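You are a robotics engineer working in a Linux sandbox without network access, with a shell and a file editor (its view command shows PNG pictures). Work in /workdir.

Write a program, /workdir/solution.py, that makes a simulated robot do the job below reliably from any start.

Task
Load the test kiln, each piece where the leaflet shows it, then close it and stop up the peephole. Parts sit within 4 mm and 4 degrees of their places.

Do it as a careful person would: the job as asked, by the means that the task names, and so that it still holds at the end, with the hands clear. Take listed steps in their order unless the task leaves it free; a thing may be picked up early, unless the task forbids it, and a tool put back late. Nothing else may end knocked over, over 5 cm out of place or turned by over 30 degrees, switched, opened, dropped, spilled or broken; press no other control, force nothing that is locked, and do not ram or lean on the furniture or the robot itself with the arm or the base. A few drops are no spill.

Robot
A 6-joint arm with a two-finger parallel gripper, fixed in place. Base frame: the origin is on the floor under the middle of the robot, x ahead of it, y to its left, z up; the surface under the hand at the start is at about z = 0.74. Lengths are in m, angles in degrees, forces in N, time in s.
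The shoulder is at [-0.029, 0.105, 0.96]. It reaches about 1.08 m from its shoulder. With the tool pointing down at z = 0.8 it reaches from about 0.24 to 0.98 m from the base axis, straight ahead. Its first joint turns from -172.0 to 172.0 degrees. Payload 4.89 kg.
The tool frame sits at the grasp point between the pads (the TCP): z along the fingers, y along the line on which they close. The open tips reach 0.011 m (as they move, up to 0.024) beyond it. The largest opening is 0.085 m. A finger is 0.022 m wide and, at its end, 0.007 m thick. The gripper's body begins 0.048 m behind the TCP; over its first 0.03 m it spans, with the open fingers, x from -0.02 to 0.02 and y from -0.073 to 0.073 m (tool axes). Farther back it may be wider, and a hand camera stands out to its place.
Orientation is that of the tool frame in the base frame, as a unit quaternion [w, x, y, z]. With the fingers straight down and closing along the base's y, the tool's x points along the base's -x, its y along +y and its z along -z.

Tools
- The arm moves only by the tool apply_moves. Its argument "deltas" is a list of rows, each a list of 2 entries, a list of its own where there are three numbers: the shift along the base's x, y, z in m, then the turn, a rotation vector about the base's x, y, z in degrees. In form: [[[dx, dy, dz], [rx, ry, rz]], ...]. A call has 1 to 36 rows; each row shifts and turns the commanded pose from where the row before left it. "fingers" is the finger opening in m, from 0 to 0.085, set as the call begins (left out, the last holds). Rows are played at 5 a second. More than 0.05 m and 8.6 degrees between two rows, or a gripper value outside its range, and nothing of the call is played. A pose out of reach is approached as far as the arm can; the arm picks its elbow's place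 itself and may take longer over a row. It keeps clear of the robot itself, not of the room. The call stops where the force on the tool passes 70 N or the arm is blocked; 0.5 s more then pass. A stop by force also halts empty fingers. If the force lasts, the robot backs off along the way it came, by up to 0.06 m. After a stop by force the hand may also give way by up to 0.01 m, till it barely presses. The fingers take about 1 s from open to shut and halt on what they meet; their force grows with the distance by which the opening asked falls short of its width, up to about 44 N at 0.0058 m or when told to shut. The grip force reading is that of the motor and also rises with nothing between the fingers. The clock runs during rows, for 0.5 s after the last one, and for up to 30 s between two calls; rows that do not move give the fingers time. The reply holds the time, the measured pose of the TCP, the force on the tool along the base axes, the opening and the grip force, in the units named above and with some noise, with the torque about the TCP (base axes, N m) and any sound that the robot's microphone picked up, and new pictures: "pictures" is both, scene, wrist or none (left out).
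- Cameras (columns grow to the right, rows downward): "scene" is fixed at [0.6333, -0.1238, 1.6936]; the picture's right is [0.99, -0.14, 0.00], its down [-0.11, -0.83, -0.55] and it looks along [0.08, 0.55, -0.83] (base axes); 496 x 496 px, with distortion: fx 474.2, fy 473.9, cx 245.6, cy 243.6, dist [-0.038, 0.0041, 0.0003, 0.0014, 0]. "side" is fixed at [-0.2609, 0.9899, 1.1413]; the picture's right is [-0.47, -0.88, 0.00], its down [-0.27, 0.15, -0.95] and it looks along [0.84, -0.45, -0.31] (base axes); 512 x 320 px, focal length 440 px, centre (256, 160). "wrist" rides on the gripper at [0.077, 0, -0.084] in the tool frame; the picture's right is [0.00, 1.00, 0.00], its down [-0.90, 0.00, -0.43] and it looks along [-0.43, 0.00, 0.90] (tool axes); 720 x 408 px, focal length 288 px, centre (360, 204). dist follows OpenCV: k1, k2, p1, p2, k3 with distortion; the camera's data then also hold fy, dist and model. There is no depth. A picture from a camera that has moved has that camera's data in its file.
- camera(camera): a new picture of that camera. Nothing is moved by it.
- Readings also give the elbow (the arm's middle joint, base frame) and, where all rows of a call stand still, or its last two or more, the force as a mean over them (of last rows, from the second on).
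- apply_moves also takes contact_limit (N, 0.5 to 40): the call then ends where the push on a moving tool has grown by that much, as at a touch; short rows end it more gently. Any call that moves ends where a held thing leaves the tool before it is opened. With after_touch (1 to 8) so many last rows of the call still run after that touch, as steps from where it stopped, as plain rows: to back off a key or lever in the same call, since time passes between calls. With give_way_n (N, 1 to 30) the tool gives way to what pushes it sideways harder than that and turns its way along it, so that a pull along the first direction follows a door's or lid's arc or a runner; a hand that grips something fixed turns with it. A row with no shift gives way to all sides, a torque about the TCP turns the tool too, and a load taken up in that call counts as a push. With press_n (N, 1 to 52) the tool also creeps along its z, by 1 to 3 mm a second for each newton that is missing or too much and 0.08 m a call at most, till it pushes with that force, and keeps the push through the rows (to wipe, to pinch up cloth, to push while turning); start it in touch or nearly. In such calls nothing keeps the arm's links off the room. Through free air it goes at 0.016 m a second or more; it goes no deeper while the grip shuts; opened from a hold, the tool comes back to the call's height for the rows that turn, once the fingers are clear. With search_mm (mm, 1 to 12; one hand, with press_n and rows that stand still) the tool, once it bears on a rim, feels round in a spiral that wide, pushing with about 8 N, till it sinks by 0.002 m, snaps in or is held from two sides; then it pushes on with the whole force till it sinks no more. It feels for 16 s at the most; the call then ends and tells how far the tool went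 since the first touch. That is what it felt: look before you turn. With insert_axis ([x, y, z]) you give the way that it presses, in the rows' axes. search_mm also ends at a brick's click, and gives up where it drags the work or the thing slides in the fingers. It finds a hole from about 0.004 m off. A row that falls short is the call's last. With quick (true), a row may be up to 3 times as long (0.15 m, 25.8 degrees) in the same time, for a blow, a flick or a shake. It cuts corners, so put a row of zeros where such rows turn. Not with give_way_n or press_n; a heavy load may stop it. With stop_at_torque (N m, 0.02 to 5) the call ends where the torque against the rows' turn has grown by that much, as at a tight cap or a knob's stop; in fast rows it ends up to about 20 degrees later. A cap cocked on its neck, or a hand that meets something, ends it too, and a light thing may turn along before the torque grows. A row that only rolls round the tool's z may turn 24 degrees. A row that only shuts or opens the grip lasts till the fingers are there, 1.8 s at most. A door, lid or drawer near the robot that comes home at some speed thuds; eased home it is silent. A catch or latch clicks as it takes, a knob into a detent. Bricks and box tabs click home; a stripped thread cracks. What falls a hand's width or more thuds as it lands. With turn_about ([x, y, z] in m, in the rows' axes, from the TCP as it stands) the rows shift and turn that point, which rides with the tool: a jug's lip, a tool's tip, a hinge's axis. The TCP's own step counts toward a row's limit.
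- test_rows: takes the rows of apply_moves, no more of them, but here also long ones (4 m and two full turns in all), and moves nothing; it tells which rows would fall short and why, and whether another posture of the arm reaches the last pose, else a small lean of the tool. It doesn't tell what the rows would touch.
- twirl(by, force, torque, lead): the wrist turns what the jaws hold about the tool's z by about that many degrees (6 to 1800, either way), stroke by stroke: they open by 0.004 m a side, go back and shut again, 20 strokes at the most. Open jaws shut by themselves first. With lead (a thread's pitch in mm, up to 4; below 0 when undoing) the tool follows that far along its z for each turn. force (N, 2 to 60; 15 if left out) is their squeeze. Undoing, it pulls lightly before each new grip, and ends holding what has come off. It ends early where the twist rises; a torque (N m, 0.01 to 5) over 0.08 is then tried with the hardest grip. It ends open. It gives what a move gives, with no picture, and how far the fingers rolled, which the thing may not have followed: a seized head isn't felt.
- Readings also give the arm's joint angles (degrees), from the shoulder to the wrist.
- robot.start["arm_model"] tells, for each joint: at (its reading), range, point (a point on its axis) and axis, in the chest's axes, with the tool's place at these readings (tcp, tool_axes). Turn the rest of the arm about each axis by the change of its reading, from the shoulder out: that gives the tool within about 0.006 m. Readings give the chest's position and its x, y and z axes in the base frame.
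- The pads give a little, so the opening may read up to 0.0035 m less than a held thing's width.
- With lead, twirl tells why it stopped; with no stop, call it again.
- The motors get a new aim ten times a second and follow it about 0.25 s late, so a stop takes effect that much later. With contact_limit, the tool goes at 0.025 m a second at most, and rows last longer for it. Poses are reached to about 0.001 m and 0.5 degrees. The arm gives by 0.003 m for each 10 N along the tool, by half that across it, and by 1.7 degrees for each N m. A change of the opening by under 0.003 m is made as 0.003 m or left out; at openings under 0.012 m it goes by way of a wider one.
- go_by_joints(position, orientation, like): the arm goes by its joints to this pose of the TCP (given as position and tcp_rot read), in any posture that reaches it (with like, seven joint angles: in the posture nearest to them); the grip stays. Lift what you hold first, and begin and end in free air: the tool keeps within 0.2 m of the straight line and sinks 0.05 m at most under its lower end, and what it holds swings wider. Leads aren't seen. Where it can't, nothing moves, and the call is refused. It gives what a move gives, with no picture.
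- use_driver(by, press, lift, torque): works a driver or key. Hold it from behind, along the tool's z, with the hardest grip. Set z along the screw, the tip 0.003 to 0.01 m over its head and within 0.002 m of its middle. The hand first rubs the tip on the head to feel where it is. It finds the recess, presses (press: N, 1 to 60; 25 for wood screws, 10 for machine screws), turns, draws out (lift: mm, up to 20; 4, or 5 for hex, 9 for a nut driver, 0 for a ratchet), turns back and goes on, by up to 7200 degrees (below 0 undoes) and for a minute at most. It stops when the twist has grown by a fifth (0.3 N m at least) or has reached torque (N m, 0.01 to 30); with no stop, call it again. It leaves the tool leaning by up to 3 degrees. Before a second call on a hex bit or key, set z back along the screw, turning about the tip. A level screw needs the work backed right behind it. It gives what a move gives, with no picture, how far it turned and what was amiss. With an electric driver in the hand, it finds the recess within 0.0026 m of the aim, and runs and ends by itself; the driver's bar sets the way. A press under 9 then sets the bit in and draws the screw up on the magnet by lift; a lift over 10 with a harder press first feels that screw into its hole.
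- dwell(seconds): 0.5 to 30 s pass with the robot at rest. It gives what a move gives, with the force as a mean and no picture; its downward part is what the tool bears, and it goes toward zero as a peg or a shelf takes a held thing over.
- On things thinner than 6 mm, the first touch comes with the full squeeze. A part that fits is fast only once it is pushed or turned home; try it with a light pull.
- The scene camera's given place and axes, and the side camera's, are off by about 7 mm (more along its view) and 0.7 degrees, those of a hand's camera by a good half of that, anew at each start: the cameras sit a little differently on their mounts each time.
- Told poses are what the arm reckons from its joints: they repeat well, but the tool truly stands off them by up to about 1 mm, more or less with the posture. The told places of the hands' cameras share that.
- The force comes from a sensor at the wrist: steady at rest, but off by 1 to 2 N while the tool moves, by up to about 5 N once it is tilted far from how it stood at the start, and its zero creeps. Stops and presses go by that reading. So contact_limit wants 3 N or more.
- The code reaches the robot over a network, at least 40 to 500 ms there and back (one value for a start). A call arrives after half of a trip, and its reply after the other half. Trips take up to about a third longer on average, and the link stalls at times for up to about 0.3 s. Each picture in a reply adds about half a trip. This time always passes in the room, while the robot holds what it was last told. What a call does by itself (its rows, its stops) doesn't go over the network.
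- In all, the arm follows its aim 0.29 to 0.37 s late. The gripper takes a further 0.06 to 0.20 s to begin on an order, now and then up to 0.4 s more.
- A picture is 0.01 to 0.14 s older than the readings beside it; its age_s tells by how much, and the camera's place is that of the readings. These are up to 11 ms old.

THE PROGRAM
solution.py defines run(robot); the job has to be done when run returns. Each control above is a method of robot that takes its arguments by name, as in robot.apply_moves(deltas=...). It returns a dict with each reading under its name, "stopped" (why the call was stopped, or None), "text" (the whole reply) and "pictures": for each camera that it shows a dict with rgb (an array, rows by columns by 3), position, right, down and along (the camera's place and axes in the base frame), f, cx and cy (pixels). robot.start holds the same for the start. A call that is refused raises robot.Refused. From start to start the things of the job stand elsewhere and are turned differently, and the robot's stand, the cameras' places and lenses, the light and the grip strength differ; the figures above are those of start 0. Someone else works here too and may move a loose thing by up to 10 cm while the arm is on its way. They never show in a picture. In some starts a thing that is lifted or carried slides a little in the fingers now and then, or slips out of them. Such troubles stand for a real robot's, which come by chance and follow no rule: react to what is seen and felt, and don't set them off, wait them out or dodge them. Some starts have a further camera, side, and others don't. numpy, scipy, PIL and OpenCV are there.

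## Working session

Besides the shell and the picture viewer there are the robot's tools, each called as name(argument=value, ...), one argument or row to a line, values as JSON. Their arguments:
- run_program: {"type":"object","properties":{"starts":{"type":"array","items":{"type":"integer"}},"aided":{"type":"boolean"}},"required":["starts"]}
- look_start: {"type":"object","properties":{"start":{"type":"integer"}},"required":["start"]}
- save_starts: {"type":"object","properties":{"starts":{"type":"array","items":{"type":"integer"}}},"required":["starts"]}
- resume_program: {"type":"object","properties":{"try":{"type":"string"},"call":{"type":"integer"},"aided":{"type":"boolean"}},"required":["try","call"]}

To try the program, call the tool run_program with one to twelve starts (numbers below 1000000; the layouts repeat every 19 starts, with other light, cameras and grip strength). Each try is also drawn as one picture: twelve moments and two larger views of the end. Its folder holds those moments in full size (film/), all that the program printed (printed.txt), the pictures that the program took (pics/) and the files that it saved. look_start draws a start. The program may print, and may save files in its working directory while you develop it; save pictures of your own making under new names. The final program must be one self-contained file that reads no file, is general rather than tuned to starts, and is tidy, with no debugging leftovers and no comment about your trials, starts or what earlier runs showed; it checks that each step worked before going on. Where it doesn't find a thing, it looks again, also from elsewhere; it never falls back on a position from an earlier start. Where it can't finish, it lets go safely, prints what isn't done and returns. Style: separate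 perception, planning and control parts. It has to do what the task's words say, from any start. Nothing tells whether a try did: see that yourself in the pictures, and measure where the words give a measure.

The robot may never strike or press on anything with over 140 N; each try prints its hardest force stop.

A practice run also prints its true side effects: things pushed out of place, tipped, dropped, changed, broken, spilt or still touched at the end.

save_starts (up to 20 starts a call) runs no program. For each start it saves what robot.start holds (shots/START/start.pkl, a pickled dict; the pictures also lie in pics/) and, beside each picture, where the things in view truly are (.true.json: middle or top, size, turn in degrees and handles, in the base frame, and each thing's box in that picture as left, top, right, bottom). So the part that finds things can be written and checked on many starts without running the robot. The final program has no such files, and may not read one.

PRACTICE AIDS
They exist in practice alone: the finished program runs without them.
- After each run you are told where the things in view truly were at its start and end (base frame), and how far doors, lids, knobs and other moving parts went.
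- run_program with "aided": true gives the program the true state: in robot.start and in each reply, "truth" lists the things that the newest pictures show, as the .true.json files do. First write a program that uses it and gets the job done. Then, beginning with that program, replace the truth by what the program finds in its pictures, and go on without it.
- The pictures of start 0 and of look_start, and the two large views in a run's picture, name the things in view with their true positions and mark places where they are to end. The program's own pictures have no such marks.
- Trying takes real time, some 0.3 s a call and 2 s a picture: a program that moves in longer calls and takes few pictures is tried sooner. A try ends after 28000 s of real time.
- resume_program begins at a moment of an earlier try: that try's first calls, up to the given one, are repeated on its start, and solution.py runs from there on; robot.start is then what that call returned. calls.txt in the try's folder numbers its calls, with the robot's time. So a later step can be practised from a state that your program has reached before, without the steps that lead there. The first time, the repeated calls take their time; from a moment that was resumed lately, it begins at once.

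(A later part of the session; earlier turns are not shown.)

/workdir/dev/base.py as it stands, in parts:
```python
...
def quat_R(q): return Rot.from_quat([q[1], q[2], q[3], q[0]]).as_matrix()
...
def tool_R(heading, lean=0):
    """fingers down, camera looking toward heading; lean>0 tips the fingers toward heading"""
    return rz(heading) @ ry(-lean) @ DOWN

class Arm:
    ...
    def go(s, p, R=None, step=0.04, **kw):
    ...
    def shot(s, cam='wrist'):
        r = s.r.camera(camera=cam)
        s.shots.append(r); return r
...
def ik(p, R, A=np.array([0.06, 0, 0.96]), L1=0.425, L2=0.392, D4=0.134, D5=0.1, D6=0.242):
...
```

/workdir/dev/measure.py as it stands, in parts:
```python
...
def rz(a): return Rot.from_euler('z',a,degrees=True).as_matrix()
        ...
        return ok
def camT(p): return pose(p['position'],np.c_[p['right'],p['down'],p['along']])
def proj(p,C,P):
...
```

View /workdir/view/b.png

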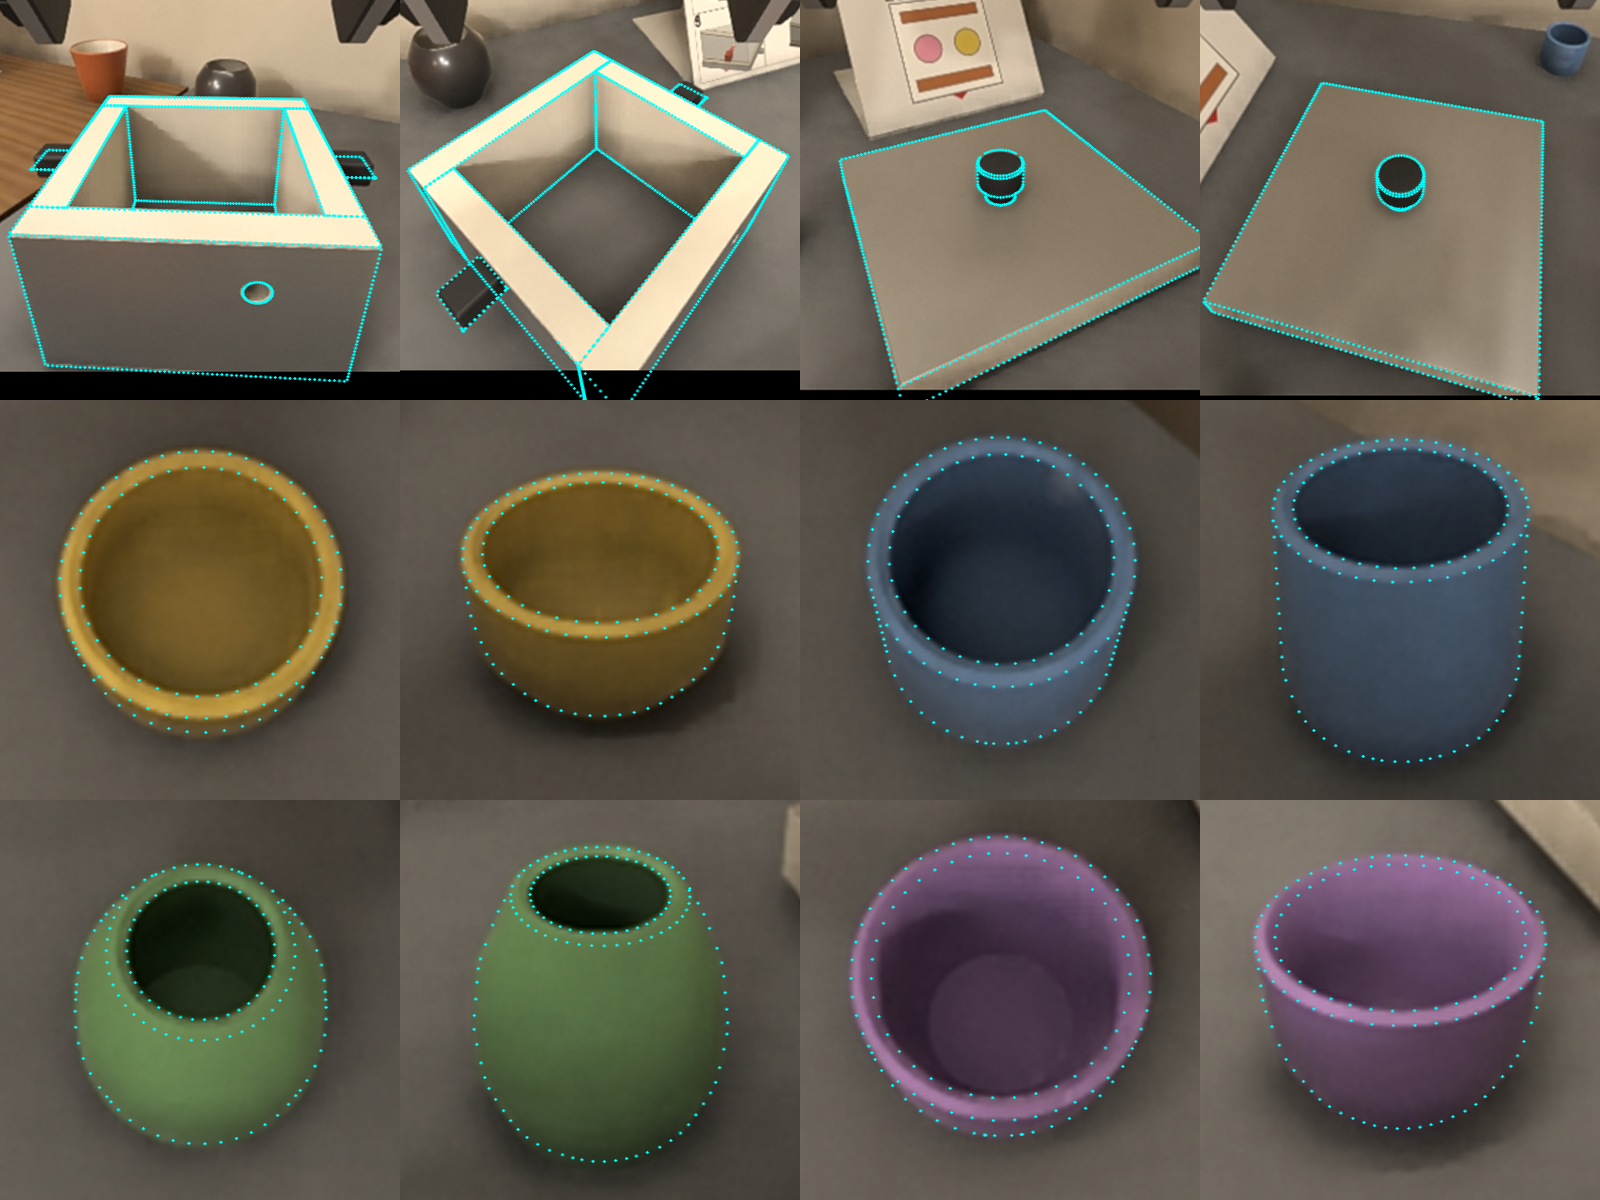

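```bash
cd /workdir
cat > dev/ex4.py <<'EOF'
def run(robot):
    a = Arm(robot); S = []
    def rep(tag, pic=True):
        r = robot.dwell(seconds=.6)
        print(tag, r['position'], r['wrist_force'], r['wrist_torque'], r['gripper_width'], r['finger_force'])
        if pic:
            s = a.shot(); s['tag'] = tag; s['r'] = r
            for t in s['truth']:
                if any(k in t['name'] for k in ('wall', 'lid', 'bung')): print('    ', t['name'], t['centre'], t['yaw'], t['tilt'])
    def grip(w): a.last = robot.apply_moves(deltas=[[[0, 0, 0], [0, 0, 0]]], fingers=w); print('   grip', a.last['text'].replace('\n', '; ')[:400])
    def touch(d, lim):
        d = np.array(d); n = int(np.ceil(np.linalg.norm(d) / .004))
        r = robot.apply_moves(deltas=[[list(d / n), [0, 0, 0]]] * n, contact_limit=lim); a.last = r
        print('   touch', r['text'].replace('\n', '; '), r['stopped'])
        a.p = np.array(r['position']); a.R = quat_R(r['tcp_rot'])
    K = np.array([.5367, .4534, 0]); ky = -44.92
    W = np.array([.3323, .8227, 0]); wy = -21.45
    g = W + rz(wy) @ [0, -.084, .84]; R = tool_R(wy + 180)
    a.go([g[0], g[1], .93], R, fingers=.05); rep('above wall'); a.go(g); grip(0); rep('gripped')
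    a.go(g + [0, 0, .03]); rep('lifted'); a.go(g + [0, 0, .15])
    g = K + rz(ky) @ [0, -.084, .874]; R = tool_R(ky + 180)
    a.go(g + [0, 0, .116], R); rep('over kiln'); a.go(g + [0, 0, .02]); rep('near'); touch([0, 0, -.03], 10); rep('down')
    grip(.036); rep('released'); a.go(a.p + [0, 0, .08]); rep('up')
    L = np.array([.8205, .2455, .79]); ly = -46.3; R = tool_R(ly + 90)
    a.go([L[0], L[1], .93], R, fingers=.06); a.go(L + [0, 0, .06]); rep('above lid'); a.go(L); grip(0); rep('gripped lid')
    a.go(L + [0, 0, .17]); rep('lifted lid')
    g = K + [0, 0, .79 + .138]; a.go(g + [0, 0, .03], tool_R(ky + 90)); rep('over'); touch([0, 0, -.04], 10); rep('down'); grip(.06); a.go(a.p + [0, 0, .06]); rep('up')
    B = np.array([.6524, .1426, .752]); by = 127.2; lean = 20
    R = tool_R(by + 90, lean); g = B + rz(by) @ [0, -.015, 0] - R[:, 2] * .016
    print(ik(g, R))
    a.go([g[0], g[1], .96], tool_R(60), fingers=.05); a.go(g - R[:, 2] * .06, R); rep('above bung'); a.go(g); grip(0); rep('gripped bung'); a.go(g + [0, 0, .12]); rep('lifted bung')
    R = tool_R(ky + 90, lean); g = K + rz(ky) @ [.036, -.095 - .014, .774 + .074] - R[:, 2] * .016; u = rz(ky)[:, 1]
    a.go(g - u * .1 + [0, 0, .03], R); a.go(g - u * .035); rep('before hole'); a.shot('scene')
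    for i in range(9): touch(u * .0045, 12); rep('in', i % 4 == 0)
    grip(.045); a.go(a.p - u * .04 + [0, 0, .03]); rep('done')
    pickle.dump(a.shots, open('ex.pkl', 'wb'))
EOF
cat dev/base.py dev/ex4.py > solution.py
```

```text
(no output)
```

run_program(
  starts=[14],
  aided=true,
)

```text
start 14: the program ran to its end; ended at 130 s after 88 calls; force stops 0; side effects: none; picture: runs/006_start14/film.png
truly, at the start (base frame, m): kiln prop middle [0.214, 0.639, 0.759], turned -47.0 degrees; kiln shelf middle [0.271, 0.543, 0.744], turned -42.0 degrees; kiln prop middle [0.078, 0.72, 0.759], turned 33.0 degrees; kiln shelf middle [0.392, 0.556, 0.744], turned -40.0 degrees; pink unfired dish middle [0.496, 0.259, 0.751], turned 152.0 degrees; yellow unfired dish middle [0.745, 0.053, 0.751], turned -155.0 degrees; blue unfired cup middle [0.875, 0.022, 0.759], turned -141.0 degrees; green unfired vase middle [0.751, 0.386, 0.761], turned -108.0 degrees; purple unfired bowl middle [0.642, 0.274, 0.754], turned 26.0 degrees; witness cone pack middle [0.689, 0.543, 0.758], turned 118.0 degrees; kiln wall section middle [0.333, 0.822, 0.795], turned -22.0 degrees; kiln lid middle [0.821, 0.245, 0.766], turned -46.0 degrees; peephole bung middle [0.653, 0.142, 0.752], turned 127.0 degrees
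truly, at the end (base frame, m): kiln prop middle [0.214, 0.639, 0.759], turned -47.0 degrees; kiln shelf middle [0.271, 0.543, 0.744], turned -42.0 degrees; kiln prop middle [0.078, 0.72, 0.759], turned 33.0 degrees; kiln shelf middle [0.392, 0.556, 0.744], turned -40.0 degrees; pink unfired dish middle [0.497, 0.256, 0.751], turned 154.0 degrees; yellow unfired dish middle [0.745, 0.053, 0.751], turned -155.0 degrees; blue unfired cup middle [0.875, 0.022, 0.759], turned -141.0 degrees; green unfired vase middle [0.751, 0.386, 0.761], turned -108.0 degrees; purple unfired bowl middle [0.642, 0.274, 0.754], turned 26.0 degrees; witness cone pack middle [0.689, 0.543, 0.758], turned 118.0 degrees; kiln wall section middle [0.538, 0.453, 0.83], turned -45.0 degrees; kiln lid middle [0.538, 0.454, 0.904], turned -45.0 degrees; peephole bung middle [0.446, 0.293, 0.752], turned 11.0 degrees
ked; the commanded pose now lies on the row's line, as far along as the tool got stopped in row 2: the force on the tool changed by as much as was asked; the commanded pose now lies on the row's line, as far along as the tool got
in [0.4692, 0.3344, 0.8627] [-2.5, -3.3, 0.0] [-0.11, 0.09, 0.04] 0.0348 29.0
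   touch t: 119.4; position: [0.4695, 0.3345, 0.8627]; tcp_rot: [0.158, -0.381, 0.909, 0.066]; wrist_force: [-11.2, -10.4, 0.8]; wrist_torque: [-0.17, 0.22, 0.27]; gripper_width: 0.0348; finger_force: 29.2; joint angles: [20.7, 13.3, 0.0, 130.0, 161.4, 81.9, -23.5]; elbow: [0.149, 0.041, 1.3739]; joints allow a turn about the tool's z of: [190.0, -150.0]; chest position: [-0.0003, -0.0002, 0.9602]; chest axes: [[1.0, 0.0, 0.0003], [0.0, 1.0, 0.0003], [-0.0003, -0.0003, 1.0]] None
in [0.4695, 0.3344, 0.8626] [-10.6, -10.3, 1.0] [-0.24, 0.26, 0.27] 0.0348 29.4
   touch t: 122.4; position: [0.4694, 0.3345, 0.8625]; tcp_rot: [0.156, -0.38, 0.909, 0.066]; wrist_force: [-4.4, -4.4, -0.8]; wrist_torque: [-0.12, 0.05, 0.07]; gripper_width: 0.0348; finger_force: 28.9; joint angles: [20.7, 13.3, 0.0, 129.8, 160.9, 81.9, -23.4]; elbow: [0.149, 0.041, 1.3741]; joints allow a turn about the tool's z of: [190.0, -150.0]; chest position: [-0.0001, -0.0, 0.9602]; chest axes: [[1.0, 0.0, 0.0001], [0.0, 1.0, 0.0001], [-0.0001, -0.0001, 1.0]]; stopped in row 2: the force on the tool changed by as much as was asked; the commanded pose now lies on the row's line, as far along as the tool got stopped in row 2: the force on the tool changed by as much as was asked; the commanded pose now lies on the row's line, as far along as the tool got
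in [0.4689, 0.3345, 0.8624] [-3.6, -3.5, -0.2] [-0.1, 0.01, 0.02] 0.0348 28.8
     kiln wall section [0.538, 0.453, 0.83] -45.0 0
     kiln lid [0.538, 0.454, 0.904] -45.0 0
     peephole bung [0.474, 0.35, 0.846] -9.0 2
   grip t: 126.5; position: [0.4689, 0.3344, 0.8625]; tcp_rot: [0.16, -0.377, 0.91, 0.065]; wrist_force: [0.0, 0.1, -0.1]; mean force: [-0.42, -0.24, 0.15]; wrist_torque: [-0.05, -0.01, -0.05]; gripper_width: 0.0455; finger_force: 0.0; joint angles: [20.8, 13.3, 0.0, 130.2, 161.8, 82.1, -23.0]; elbow: [0.149, 0.041, 1.3741]; joints allow a turn about the tool's z of: [190.0, -150.0]; chest position: [0.0,
done [0.4423, 0.3069, 0.8924] [0.0, 0.0, 0.2] [-0.06, 0.02, -0.06] 0.0455 0.0
     kiln wall section [0.538, 0.453, 0.83] -45.0 0
     kiln lid [0.538, 0.454, 0.904] -45.0 0
     peephole bung [0.446, 0.293, 0.752] 11.0 90
```

```bash
cd /workdir && sed -e 's/joint angles.*chest axes: [^;]*//' -e 's/joint angles.*//' runs/006_start14/printed.txt | cut -c1-230 | head -84 | grep -v '^     peep.*0.653' ; python3 - <<'EOF'
import pickle, numpy as np, cv2
S=pickle.load(open('/workdir/runs/006_start14/ex.pkl','rb'))
ims=[]
for s in S:
    if s.get('tag') in ('above wall','gripped','lifted','over kiln','near','gripped lid','over','above bung','gripped bung'):
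        im=cv2.resize(s['pictures']['wrist']['rgb'][::-1,::-1],(600,340));cv2.putText(im,s['tag'],(5,20),0,.7,(0,255,255),2);ims.append(im)
cv2.imwrite('view/a.png',np.vstack([np.hstack(ims[j:j+3]) for j in range(0,9,3)])[...,::-1])
EOF
```

```text
above wall [0.3007, 0.7443, 0.93] [0.5, -0.3, 0.0] [0.03, 0.05, -0.02] 0.0505 0.1
     kiln wall section [0.333, 0.822, 0.795] -22.0 0
     kiln lid [0.821, 0.245, 0.766] -46.0 0
   grip t: 10.3; position: [0.301, 0.744, 0.8404]; tcp_rot: [0.002, 0.982, -0.187, -0.001]; wrist_force: [-0.1, -0.8, 0.8]; mean force: [0.14, -0.05, 0.91]; wrist_torque: [0.15, -0.1, 0.09]; gripper_width: 0.022; finger_force: 28.
gripped [0.301, 0.7441, 0.8404] [0.5, 1.3, 0.3] [-0.15, 0.0, 0.08] 0.022 28.7
     kiln wall section [0.333, 0.821, 0.795] -22.0 0
     kiln lid [0.821, 0.245, 0.766] -46.0 0
lifted [0.301, 0.7439, 0.8694] [-0.5, -0.3, -5.8] [-0.39, 0.1, -0.01] 0.022 28.4
     kiln wall section [0.333, 0.821, 0.822] -22.0 1
     kiln lid [0.821, 0.245, 0.766] -46.0 0
over kiln [0.4767, 0.393, 0.9898] [0.3, 0.4, -5.4] [-0.4, 0.37, -0.01] 0.022 28.9
     kiln wall section [0.537, 0.451, 0.943] -45.0 1
     kiln lid [0.821, 0.245, 0.766] -46.0 0
near [0.4769, 0.3928, 0.894] [0.2, 0.0, -5.3] [-0.33, 0.37, 0.01] 0.022 28.9
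     kiln wall section [0.537, 0.451, 0.847] -45.0 1
     kiln lid [0.821, 0.245, 0.766] -46.0 0
   touch t: 28.4; position: [0.4769, 0.3934, 0.8755]; tcp_rot: [-0.005, 0.925, -0.381, 0.001]; wrist_force: [0.0, -0.4, -3.1]; wrist_torque: [-0.01, 0.12, -0.09]; gripper_width: 0.022; finger_force: 28.7; ; stopped in row 8: the f
down [0.4768, 0.3933, 0.8754] [-1.0, -1.1, 1.1] [0.02, 0.42, -0.01] 0.022 28.9
     kiln wall section [0.537, 0.452, 0.83] -45.0 0
     kiln lid [0.821, 0.245, 0.766] -46.0 0
   grip t: 32.1; position: [0.4769, 0.3935, 0.8755]; tcp_rot: [-0.001, 0.925, -0.381, 0.0]; wrist_force: [-0.4, -0.2, 0.2]; mean force: [-0.16, -0.29, -0.41]; wrist_torque: [0.01, -0.08, -0.02]; gripper_width: 0.0355; finger_force
released [0.4769, 0.3935, 0.8755] [0.0, -0.4, 0.1] [0.05, -0.03, -0.01] 0.0355 0.0
     kiln wall section [0.537, 0.452, 0.83] -45.0 0
     kiln lid [0.821, 0.245, 0.766] -46.0 0
up [0.4768, 0.3933, 0.9557] [0.0, -0.1, -0.4] [0.0, -0.01, 0.0] 0.0355 0.0
     kiln wall section [0.537, 0.452, 0.83] -45.0 0
     kiln lid [0.821, 0.245, 0.766] -46.0 0
above lid [0.8202, 0.2453, 0.8505] [0.1, -0.3, -0.1] [0.03, 0.0, 0.01] 0.0607 0.1
     kiln wall section [0.537, 0.452, 0.83] -45.0 0
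     kiln lid [0.821, 0.245, 0.766] -46.0 0
   grip t: 48.0; position: [0.8204, 0.2451, 0.7905]; tcp_rot: [-0.002, -0.371, 0.929, 0.003]; wrist_force: [-0.4, -0.6, 1.0]; mean force: [0.13, -0.41, 0.59]; wrist_torque: [-0.02, -0.07, 0.02]; gripper_width: 0.0315; finger_force
gripped lid [0.8203, 0.2452, 0.7905] [-0.8, -0.6, 1.8] [-0.05, -0.08, 0.02] 0.0315 28.9
     kiln wall section [0.537, 0.452, 0.83] -45.0 0
     kiln lid [0.82, 0.246, 0.766] -46.0 0
lifted lid [0.8203, 0.2457, 0.96] [0.1, 0.5, -3.5] [-0.07, 0.01, -0.01] 0.0315 28.8
     kiln wall section [0.537, 0.452, 0.83] -45.0 0
     kiln lid [0.82, 0.246, 0.935] -46.0 0
over [0.5367, 0.4532, 0.9585] [0.5, -0.5, -3.0] [0.08, 0.05, -0.01] 0.0315 28.6
     kiln wall section [0.537, 0.452, 0.83] -45.0 0
     kiln lid [0.537, 0.453, 0.934] -45.0 0
   touch t: 61.8; position: [0.537, 0.4533, 0.9286]; tcp_rot: [-0.003, -0.382, 0.924, 0.004]; wrist_force: [-0.1, -0.6, -0.1]; wrist_torque: [0.03, 0.03, 0.12]; gripper_width: 0.0315; finger_force: 28.7; ; stopped in row 10: the f
down [0.5371, 0.4534, 0.9286] [0.3, -1.1, -2.9] [0.13, 0.04, 0.01] 0.0315 28.8
     kiln wall section [0.537, 0.452, 0.83] -45.0 0
     kiln lid [0.537, 0.454, 0.904] -45.0 0
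   grip t: 65.5; position: [0.5371, 0.4534, 0.9286]; tcp_rot: [-0.003, -0.382, 0.924, 0.004]; wrist_force: [0.3, -0.8, 0.2]; mean force: [0.4, -0.49, -0.47]; wrist_torque: [0.09, 0.04, 0.0]; gripper_width: 0.0595; finger_force: 0.
up [0.5368, 0.4534, 0.9885] [0.3, -0.5, 0.2] [0.07, 0.05, -0.01] 0.0595 0.0
     kiln wall section [0.537, 0.452, 0.83] -45.0 0
     kiln lid [0.537, 0.454, 0.904] -45.0 0
(array([  5.94851387,  43.23764773,   0.        ,  85.53241554,
       111.48613761, 100.2205944 , 150.30592732]), np.float64(0.21679700340006036))
  go [0.685 0.167 0.823] err [-0.0046 -0.0018  0.0305] None
above bung [0.6806, 0.1657, 0.8541] [0.0, -0.4, 0.2] [0.07, -0.05, 0.05] 0.0495 0.1
     kiln wall section [0.537, 0.452, 0.83] -45.0 0
     kiln lid [0.537, 0.454, 0.904] -45.0 0
   grip t: 82.1; position: [0.6689, 0.1568, 0.7681]; tcp_rot: [0.054, 0.988, 0.002, -0.148]; wrist_force: [0.3, -0.5, 2.6]; mean force: [0.16, -0.19, 1.73]; wrist_torque: [0.11, 0.06, 0.03]; gripper_width: 0.036; finger_force: 28.
gripped bung [0.669, 0.1568, 0.7681] [0.3, 0.0, 2.7] [0.05, 0.03, 0.05] 0.036 29.4
     kiln wall section [0.537, 0.452, 0.83] -45.0 0
     kiln lid [0.537, 0.454, 0.904] -45.0 0
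lifted bung [0.6688, 0.1571, 0.887] [-0.2, -0.3, -0.8] [0.07, -0.04, 0.02] 0.0352 28.4
     kiln wall section [0.537, 0.452, 0.83] -45.0 0
     kiln lid [0.537, 0.454, 0.904] -45.0 0
before hole [0.4569, 0.3224, 0.8628] [-0.1, -0.4, 0.5] [-0.03, 0.01, -0.02] 0.0352 29.0
     kiln wall section [0.537, 0.452, 0.83] -45.0 0
     kiln lid [0.537, 0.454, 0.904] -45.0 0
     peephole bung [0.463, 0.338, 0.846] -11.0 4
   touch t: 97.9; position: [0.4604, 0.3247, 0.8629]; tcp_rot: [0.162, -0.378, 0.909, 0.067]; wrist_force: [-0.2, -0.3, 0.5]; wrist_torque: [-0.04, 0.0, -0.02]; gripper_width: 0.0352; finger_force: 28.9; 
in [0.4604, 0.3246, 0.8628] [0.2, -0.5, 0.7] [-0.01, 0.06, -0.01] 0.0352 29.2
```

View /workdir/view/a.png

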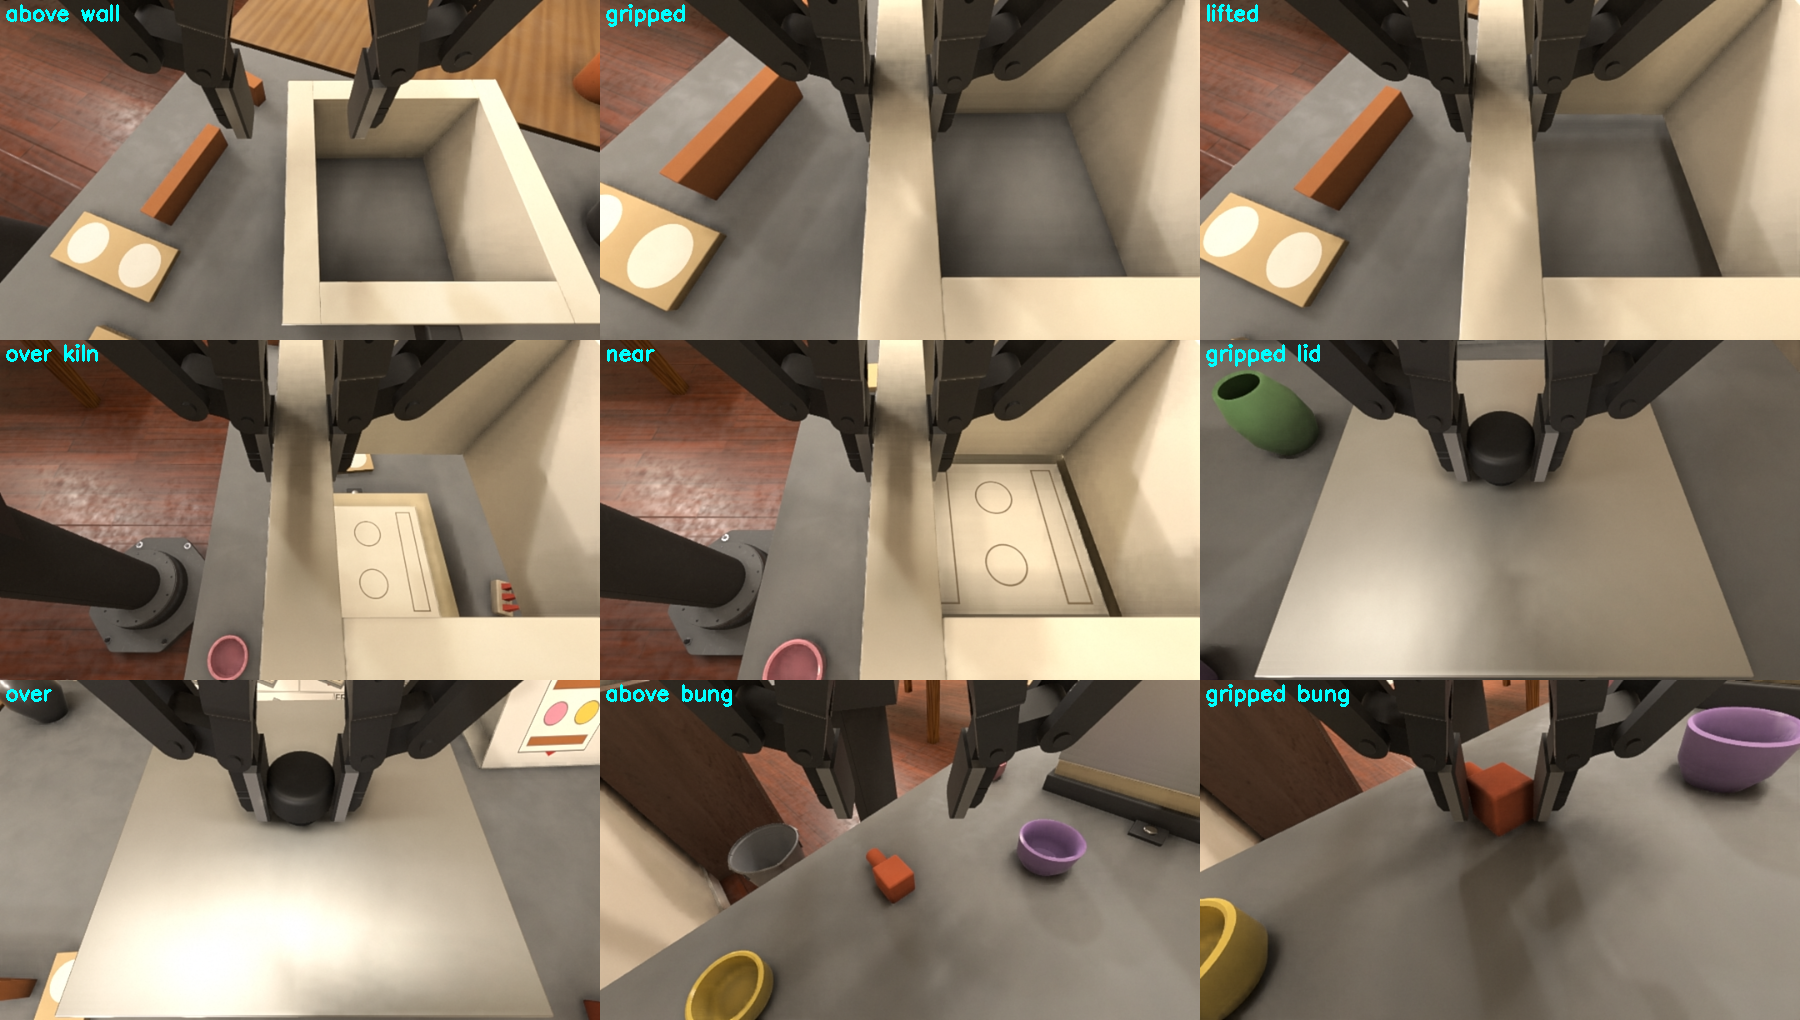

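```bash
cd /workdir
mkdir -p src && cat > src/a_geometry.py <<'EOF'
"""Load the test kiln as its leaflet shows, close it and stop up the peephole.

The file has five parts: geometry, the catalogue of things, perception, planning and control.
Poses are 4 x 4 matrices in the robot's base frame; lengths are in m and angles in degrees.
"""
import functools
import itertools

import cv2
import numpy as np
from scipy.spatial import ConvexHull
from scipy.spatial.transform import Rotation

# ======================================================================================
# Geometry
# ======================================================================================

MM = 0.001
X, Y, Z = np.eye(3)


def shift(vector):
    """The pose that only shifts."""
    pose = np.eye(4)
    pose[:3, 3] = vector
    return pose


def turn(vector, about=(0.0, 0.0, 0.0)):
    """The pose that turns by a rotation vector about a point."""
    pose = np.eye(4)
    pose[:3, :3] = cv2.Rodrigues(np.radians(np.asarray(vector, float)))[0]
    pose[:3, 3] = about - pose[:3, :3] @ about
    return pose


def inverse(pose):
    result = np.eye(4)
    result[:3, :3] = pose[:3, :3].T
    result[:3, 3] = -pose[:3, :3].T @ pose[:3, 3]
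    return result


def apply(pose, points):
    return np.asarray(points) @ pose[:3, :3].T + pose[:3, 3]


def turn_between(start, end):
    """The rotation vector, in base axes, that takes one orientation to another."""
    return Rotation.from_matrix(end[:3, :3] @ start[:3, :3].T).as_rotvec(degrees=True)


def blend(start, end, share):
    """The pose part way along the straight move from start to end."""
    pose = turn(turn_between(start, end) * share, start[:3, 3]) @ start
    return shift((end[:3, 3] - start[:3, 3]) * share) @ pose


def length(vector):
    return float(np.linalg.norm(vector))


def unit(vectors):
    return vectors / (np.linalg.norm(vectors, axis=-1, keepdims=True) + 1e-12)


def bearing(vector):
    return float(np.degrees(np.arctan2(vector[1], vector[0])))


def angle_between(first, second):
    return float(np.degrees(np.arccos(np.clip(unit(first) @ unit(second), -1, 1))))


def box(x, y, z, top=None):
    """Corners of a box from three (low, high) spans in mm; `top` narrows its upper face."""
    faces = ((x, y, z[0]), (*(top or (x, y)), z[1]))
    return MM * np.array([(a, b, c) for xs, ys, c in faces for a in xs for b in ys], float)


def span(size, middle=0.0):
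    return middle - size / 2, middle + size / 2


def lathe(profile, sides=36):
    """Corners of a round body about z from (radius, height) pairs in mm."""
    angles = np.arange(sides) * 2 * np.pi / sides
    return MM * np.vstack([np.c_[r * np.cos(angles), r * np.sin(angles), np.full(sides, z)]
                           for r, z in profile])


def circle(radius, x, y, z):
    return lathe([(radius, z)]) + MM * np.array([x, y, 0])


def rectangle(x, y, z):
    return box(x, y, (z, z))[[0, 1, 3, 2]]


def along_segment(start, end, spacing):
    count = max(1, round(length(end - start) / spacing))
    return start + np.outer((np.arange(count) + 0.5) / count, end - start)


class Solid:
    """A convex body, with the colour that its surface has."""

    def __init__(self, corners, colour=None):
        self.corners = corners
        self.colour = colour
        self.hull = ConvexHull(corners)
        self.planes = np.unique(self.hull.equations.round(6), axis=0)

    def distance(self, points):
        """About how far points lie outside (negative: inside)."""
        return (points @ self.planes[:, :3].T + self.planes[:, 3]).max(axis=-1)

    def hides(self, points, eye, margin):
        """Which sight lines from points to the eye pass through the body, grown by margin."""
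        outside = points @ self.planes[:, :3].T + self.planes[:, 3] - margin
        rate = (eye - points) @ self.planes[:, :3].T
        cross = -outside / np.where(np.abs(rate) < 1e-12, 1e-12, rate)
        enter = np.where(rate < 0, cross, 0).max(axis=1, initial=0)
        leave = np.where(rate >= 0, cross, 1).min(axis=1, initial=1)
        return enter < leave

    def edges(self):
        """Each edge as its two ends and the normals of the two faces that meet there."""
        normals = self.hull.equations[:, :3]
        for face, neighbours in enumerate(self.hull.neighbors):
            for corner, other in enumerate(neighbours):
                if other > face and normals[face] @ normals[other] < 0.99999:
                    ends = self.corners[np.delete(self.hull.simplices[face], corner)]
                    yield ends[0], ends[1], normals[face], normals[other]

    def surface(self, spacing):
        """Points spread over the surface, corners and edges included, with their normals."""
        points, normals = [], []
        for triangle, plane in zip(self.corners[self.hull.simplices], self.hull.equations):
            sides = np.linalg.norm(triangle - np.roll(triangle, 1, axis=0), axis=1)
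            count = int(np.ceil(2 * sides.max() / spacing))
            mix = np.array([(i, j, count - i - j) for i in range(count + 1)
                            for j in range(count + 1 - i)]) / count
            points.append(mix @ triangle)
            normals.append(np.tile(plane[:3], (len(mix), 1)))
        points, normals = np.vstack(points), np.vstack(normals)
        keep = np.unique(np.floor(points / spacing + 0.25), axis=0, return_index=True)[1]
        return points[keep], normals[keep]


EOF
python3 - <<'EOF'
import pickle, numpy as np, cv2
for i in range(19):
    s=pickle.load(open(f'/workdir/shots/{i}/start.pkl','rb'))
    print(i,s['pictures']['scene'].get('model'),s['pictures']['scene'].get('dist'),s['pictures']['wrist'].get('dist'),s['pictures']['side'].get('dist'),s['pictures']['scene']['cx'])
EOF
```

```text
0 radial [-0.038   0.0041  0.0003  0.0014  0.    ] None None 245.6
1 radial [-0.038   0.0041  0.0003  0.0014  0.    ] None None 245.6
2 radial [-0.038   0.0041  0.0003  0.0014  0.    ] None None 245.6
3 radial [-0.038   0.0041  0.0003  0.0014  0.    ] None None 245.6
4 radial [-0.038   0.0041  0.0003  0.0014  0.    ] None None 245.6
5 radial [-0.038   0.0041  0.0003  0.0014  0.    ] None None 245.6
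6 radial [-0.038   0.0041  0.0003  0.0014  0.    ] None None 245.6
7 radial [-0.038   0.0041  0.0003  0.0014  0.    ] None None 245.6
8 radial [-0.038   0.0041  0.0003  0.0014  0.    ] None None 245.6
9 radial [-0.038   0.0041  0.0003  0.0014  0.    ] None None 245.6
10 radial [-0.038   0.0041  0.0003  0.0014  0.    ] None None 245.6
11 radial [-0.038   0.0041  0.0003  0.0014  0.    ] None None 245.6
12 radial [-0.038   0.0041  0.0003  0.0014  0.    ] None None 245.6
13 radial [-0.038   0.0041  0.0003  0.0014  0.    ] None None 245.6
14 radial [-0.038   0.0041  0.0003  0.0014  0.    ] None None 245.6
15 radial [-0.038   0.0041  0.0003  0.0014  0.    ] None None 245.6
16 radial [-0.038   0.0041  0.0003  0.0014  0.    ] None None 245.6
17 radial [-0.038   0.0041  0.0003  0.0014  0.    ] None None 245.6
18 radial [-0.038   0.0041  0.0003  0.0014  0.    ] None None 245.6
```

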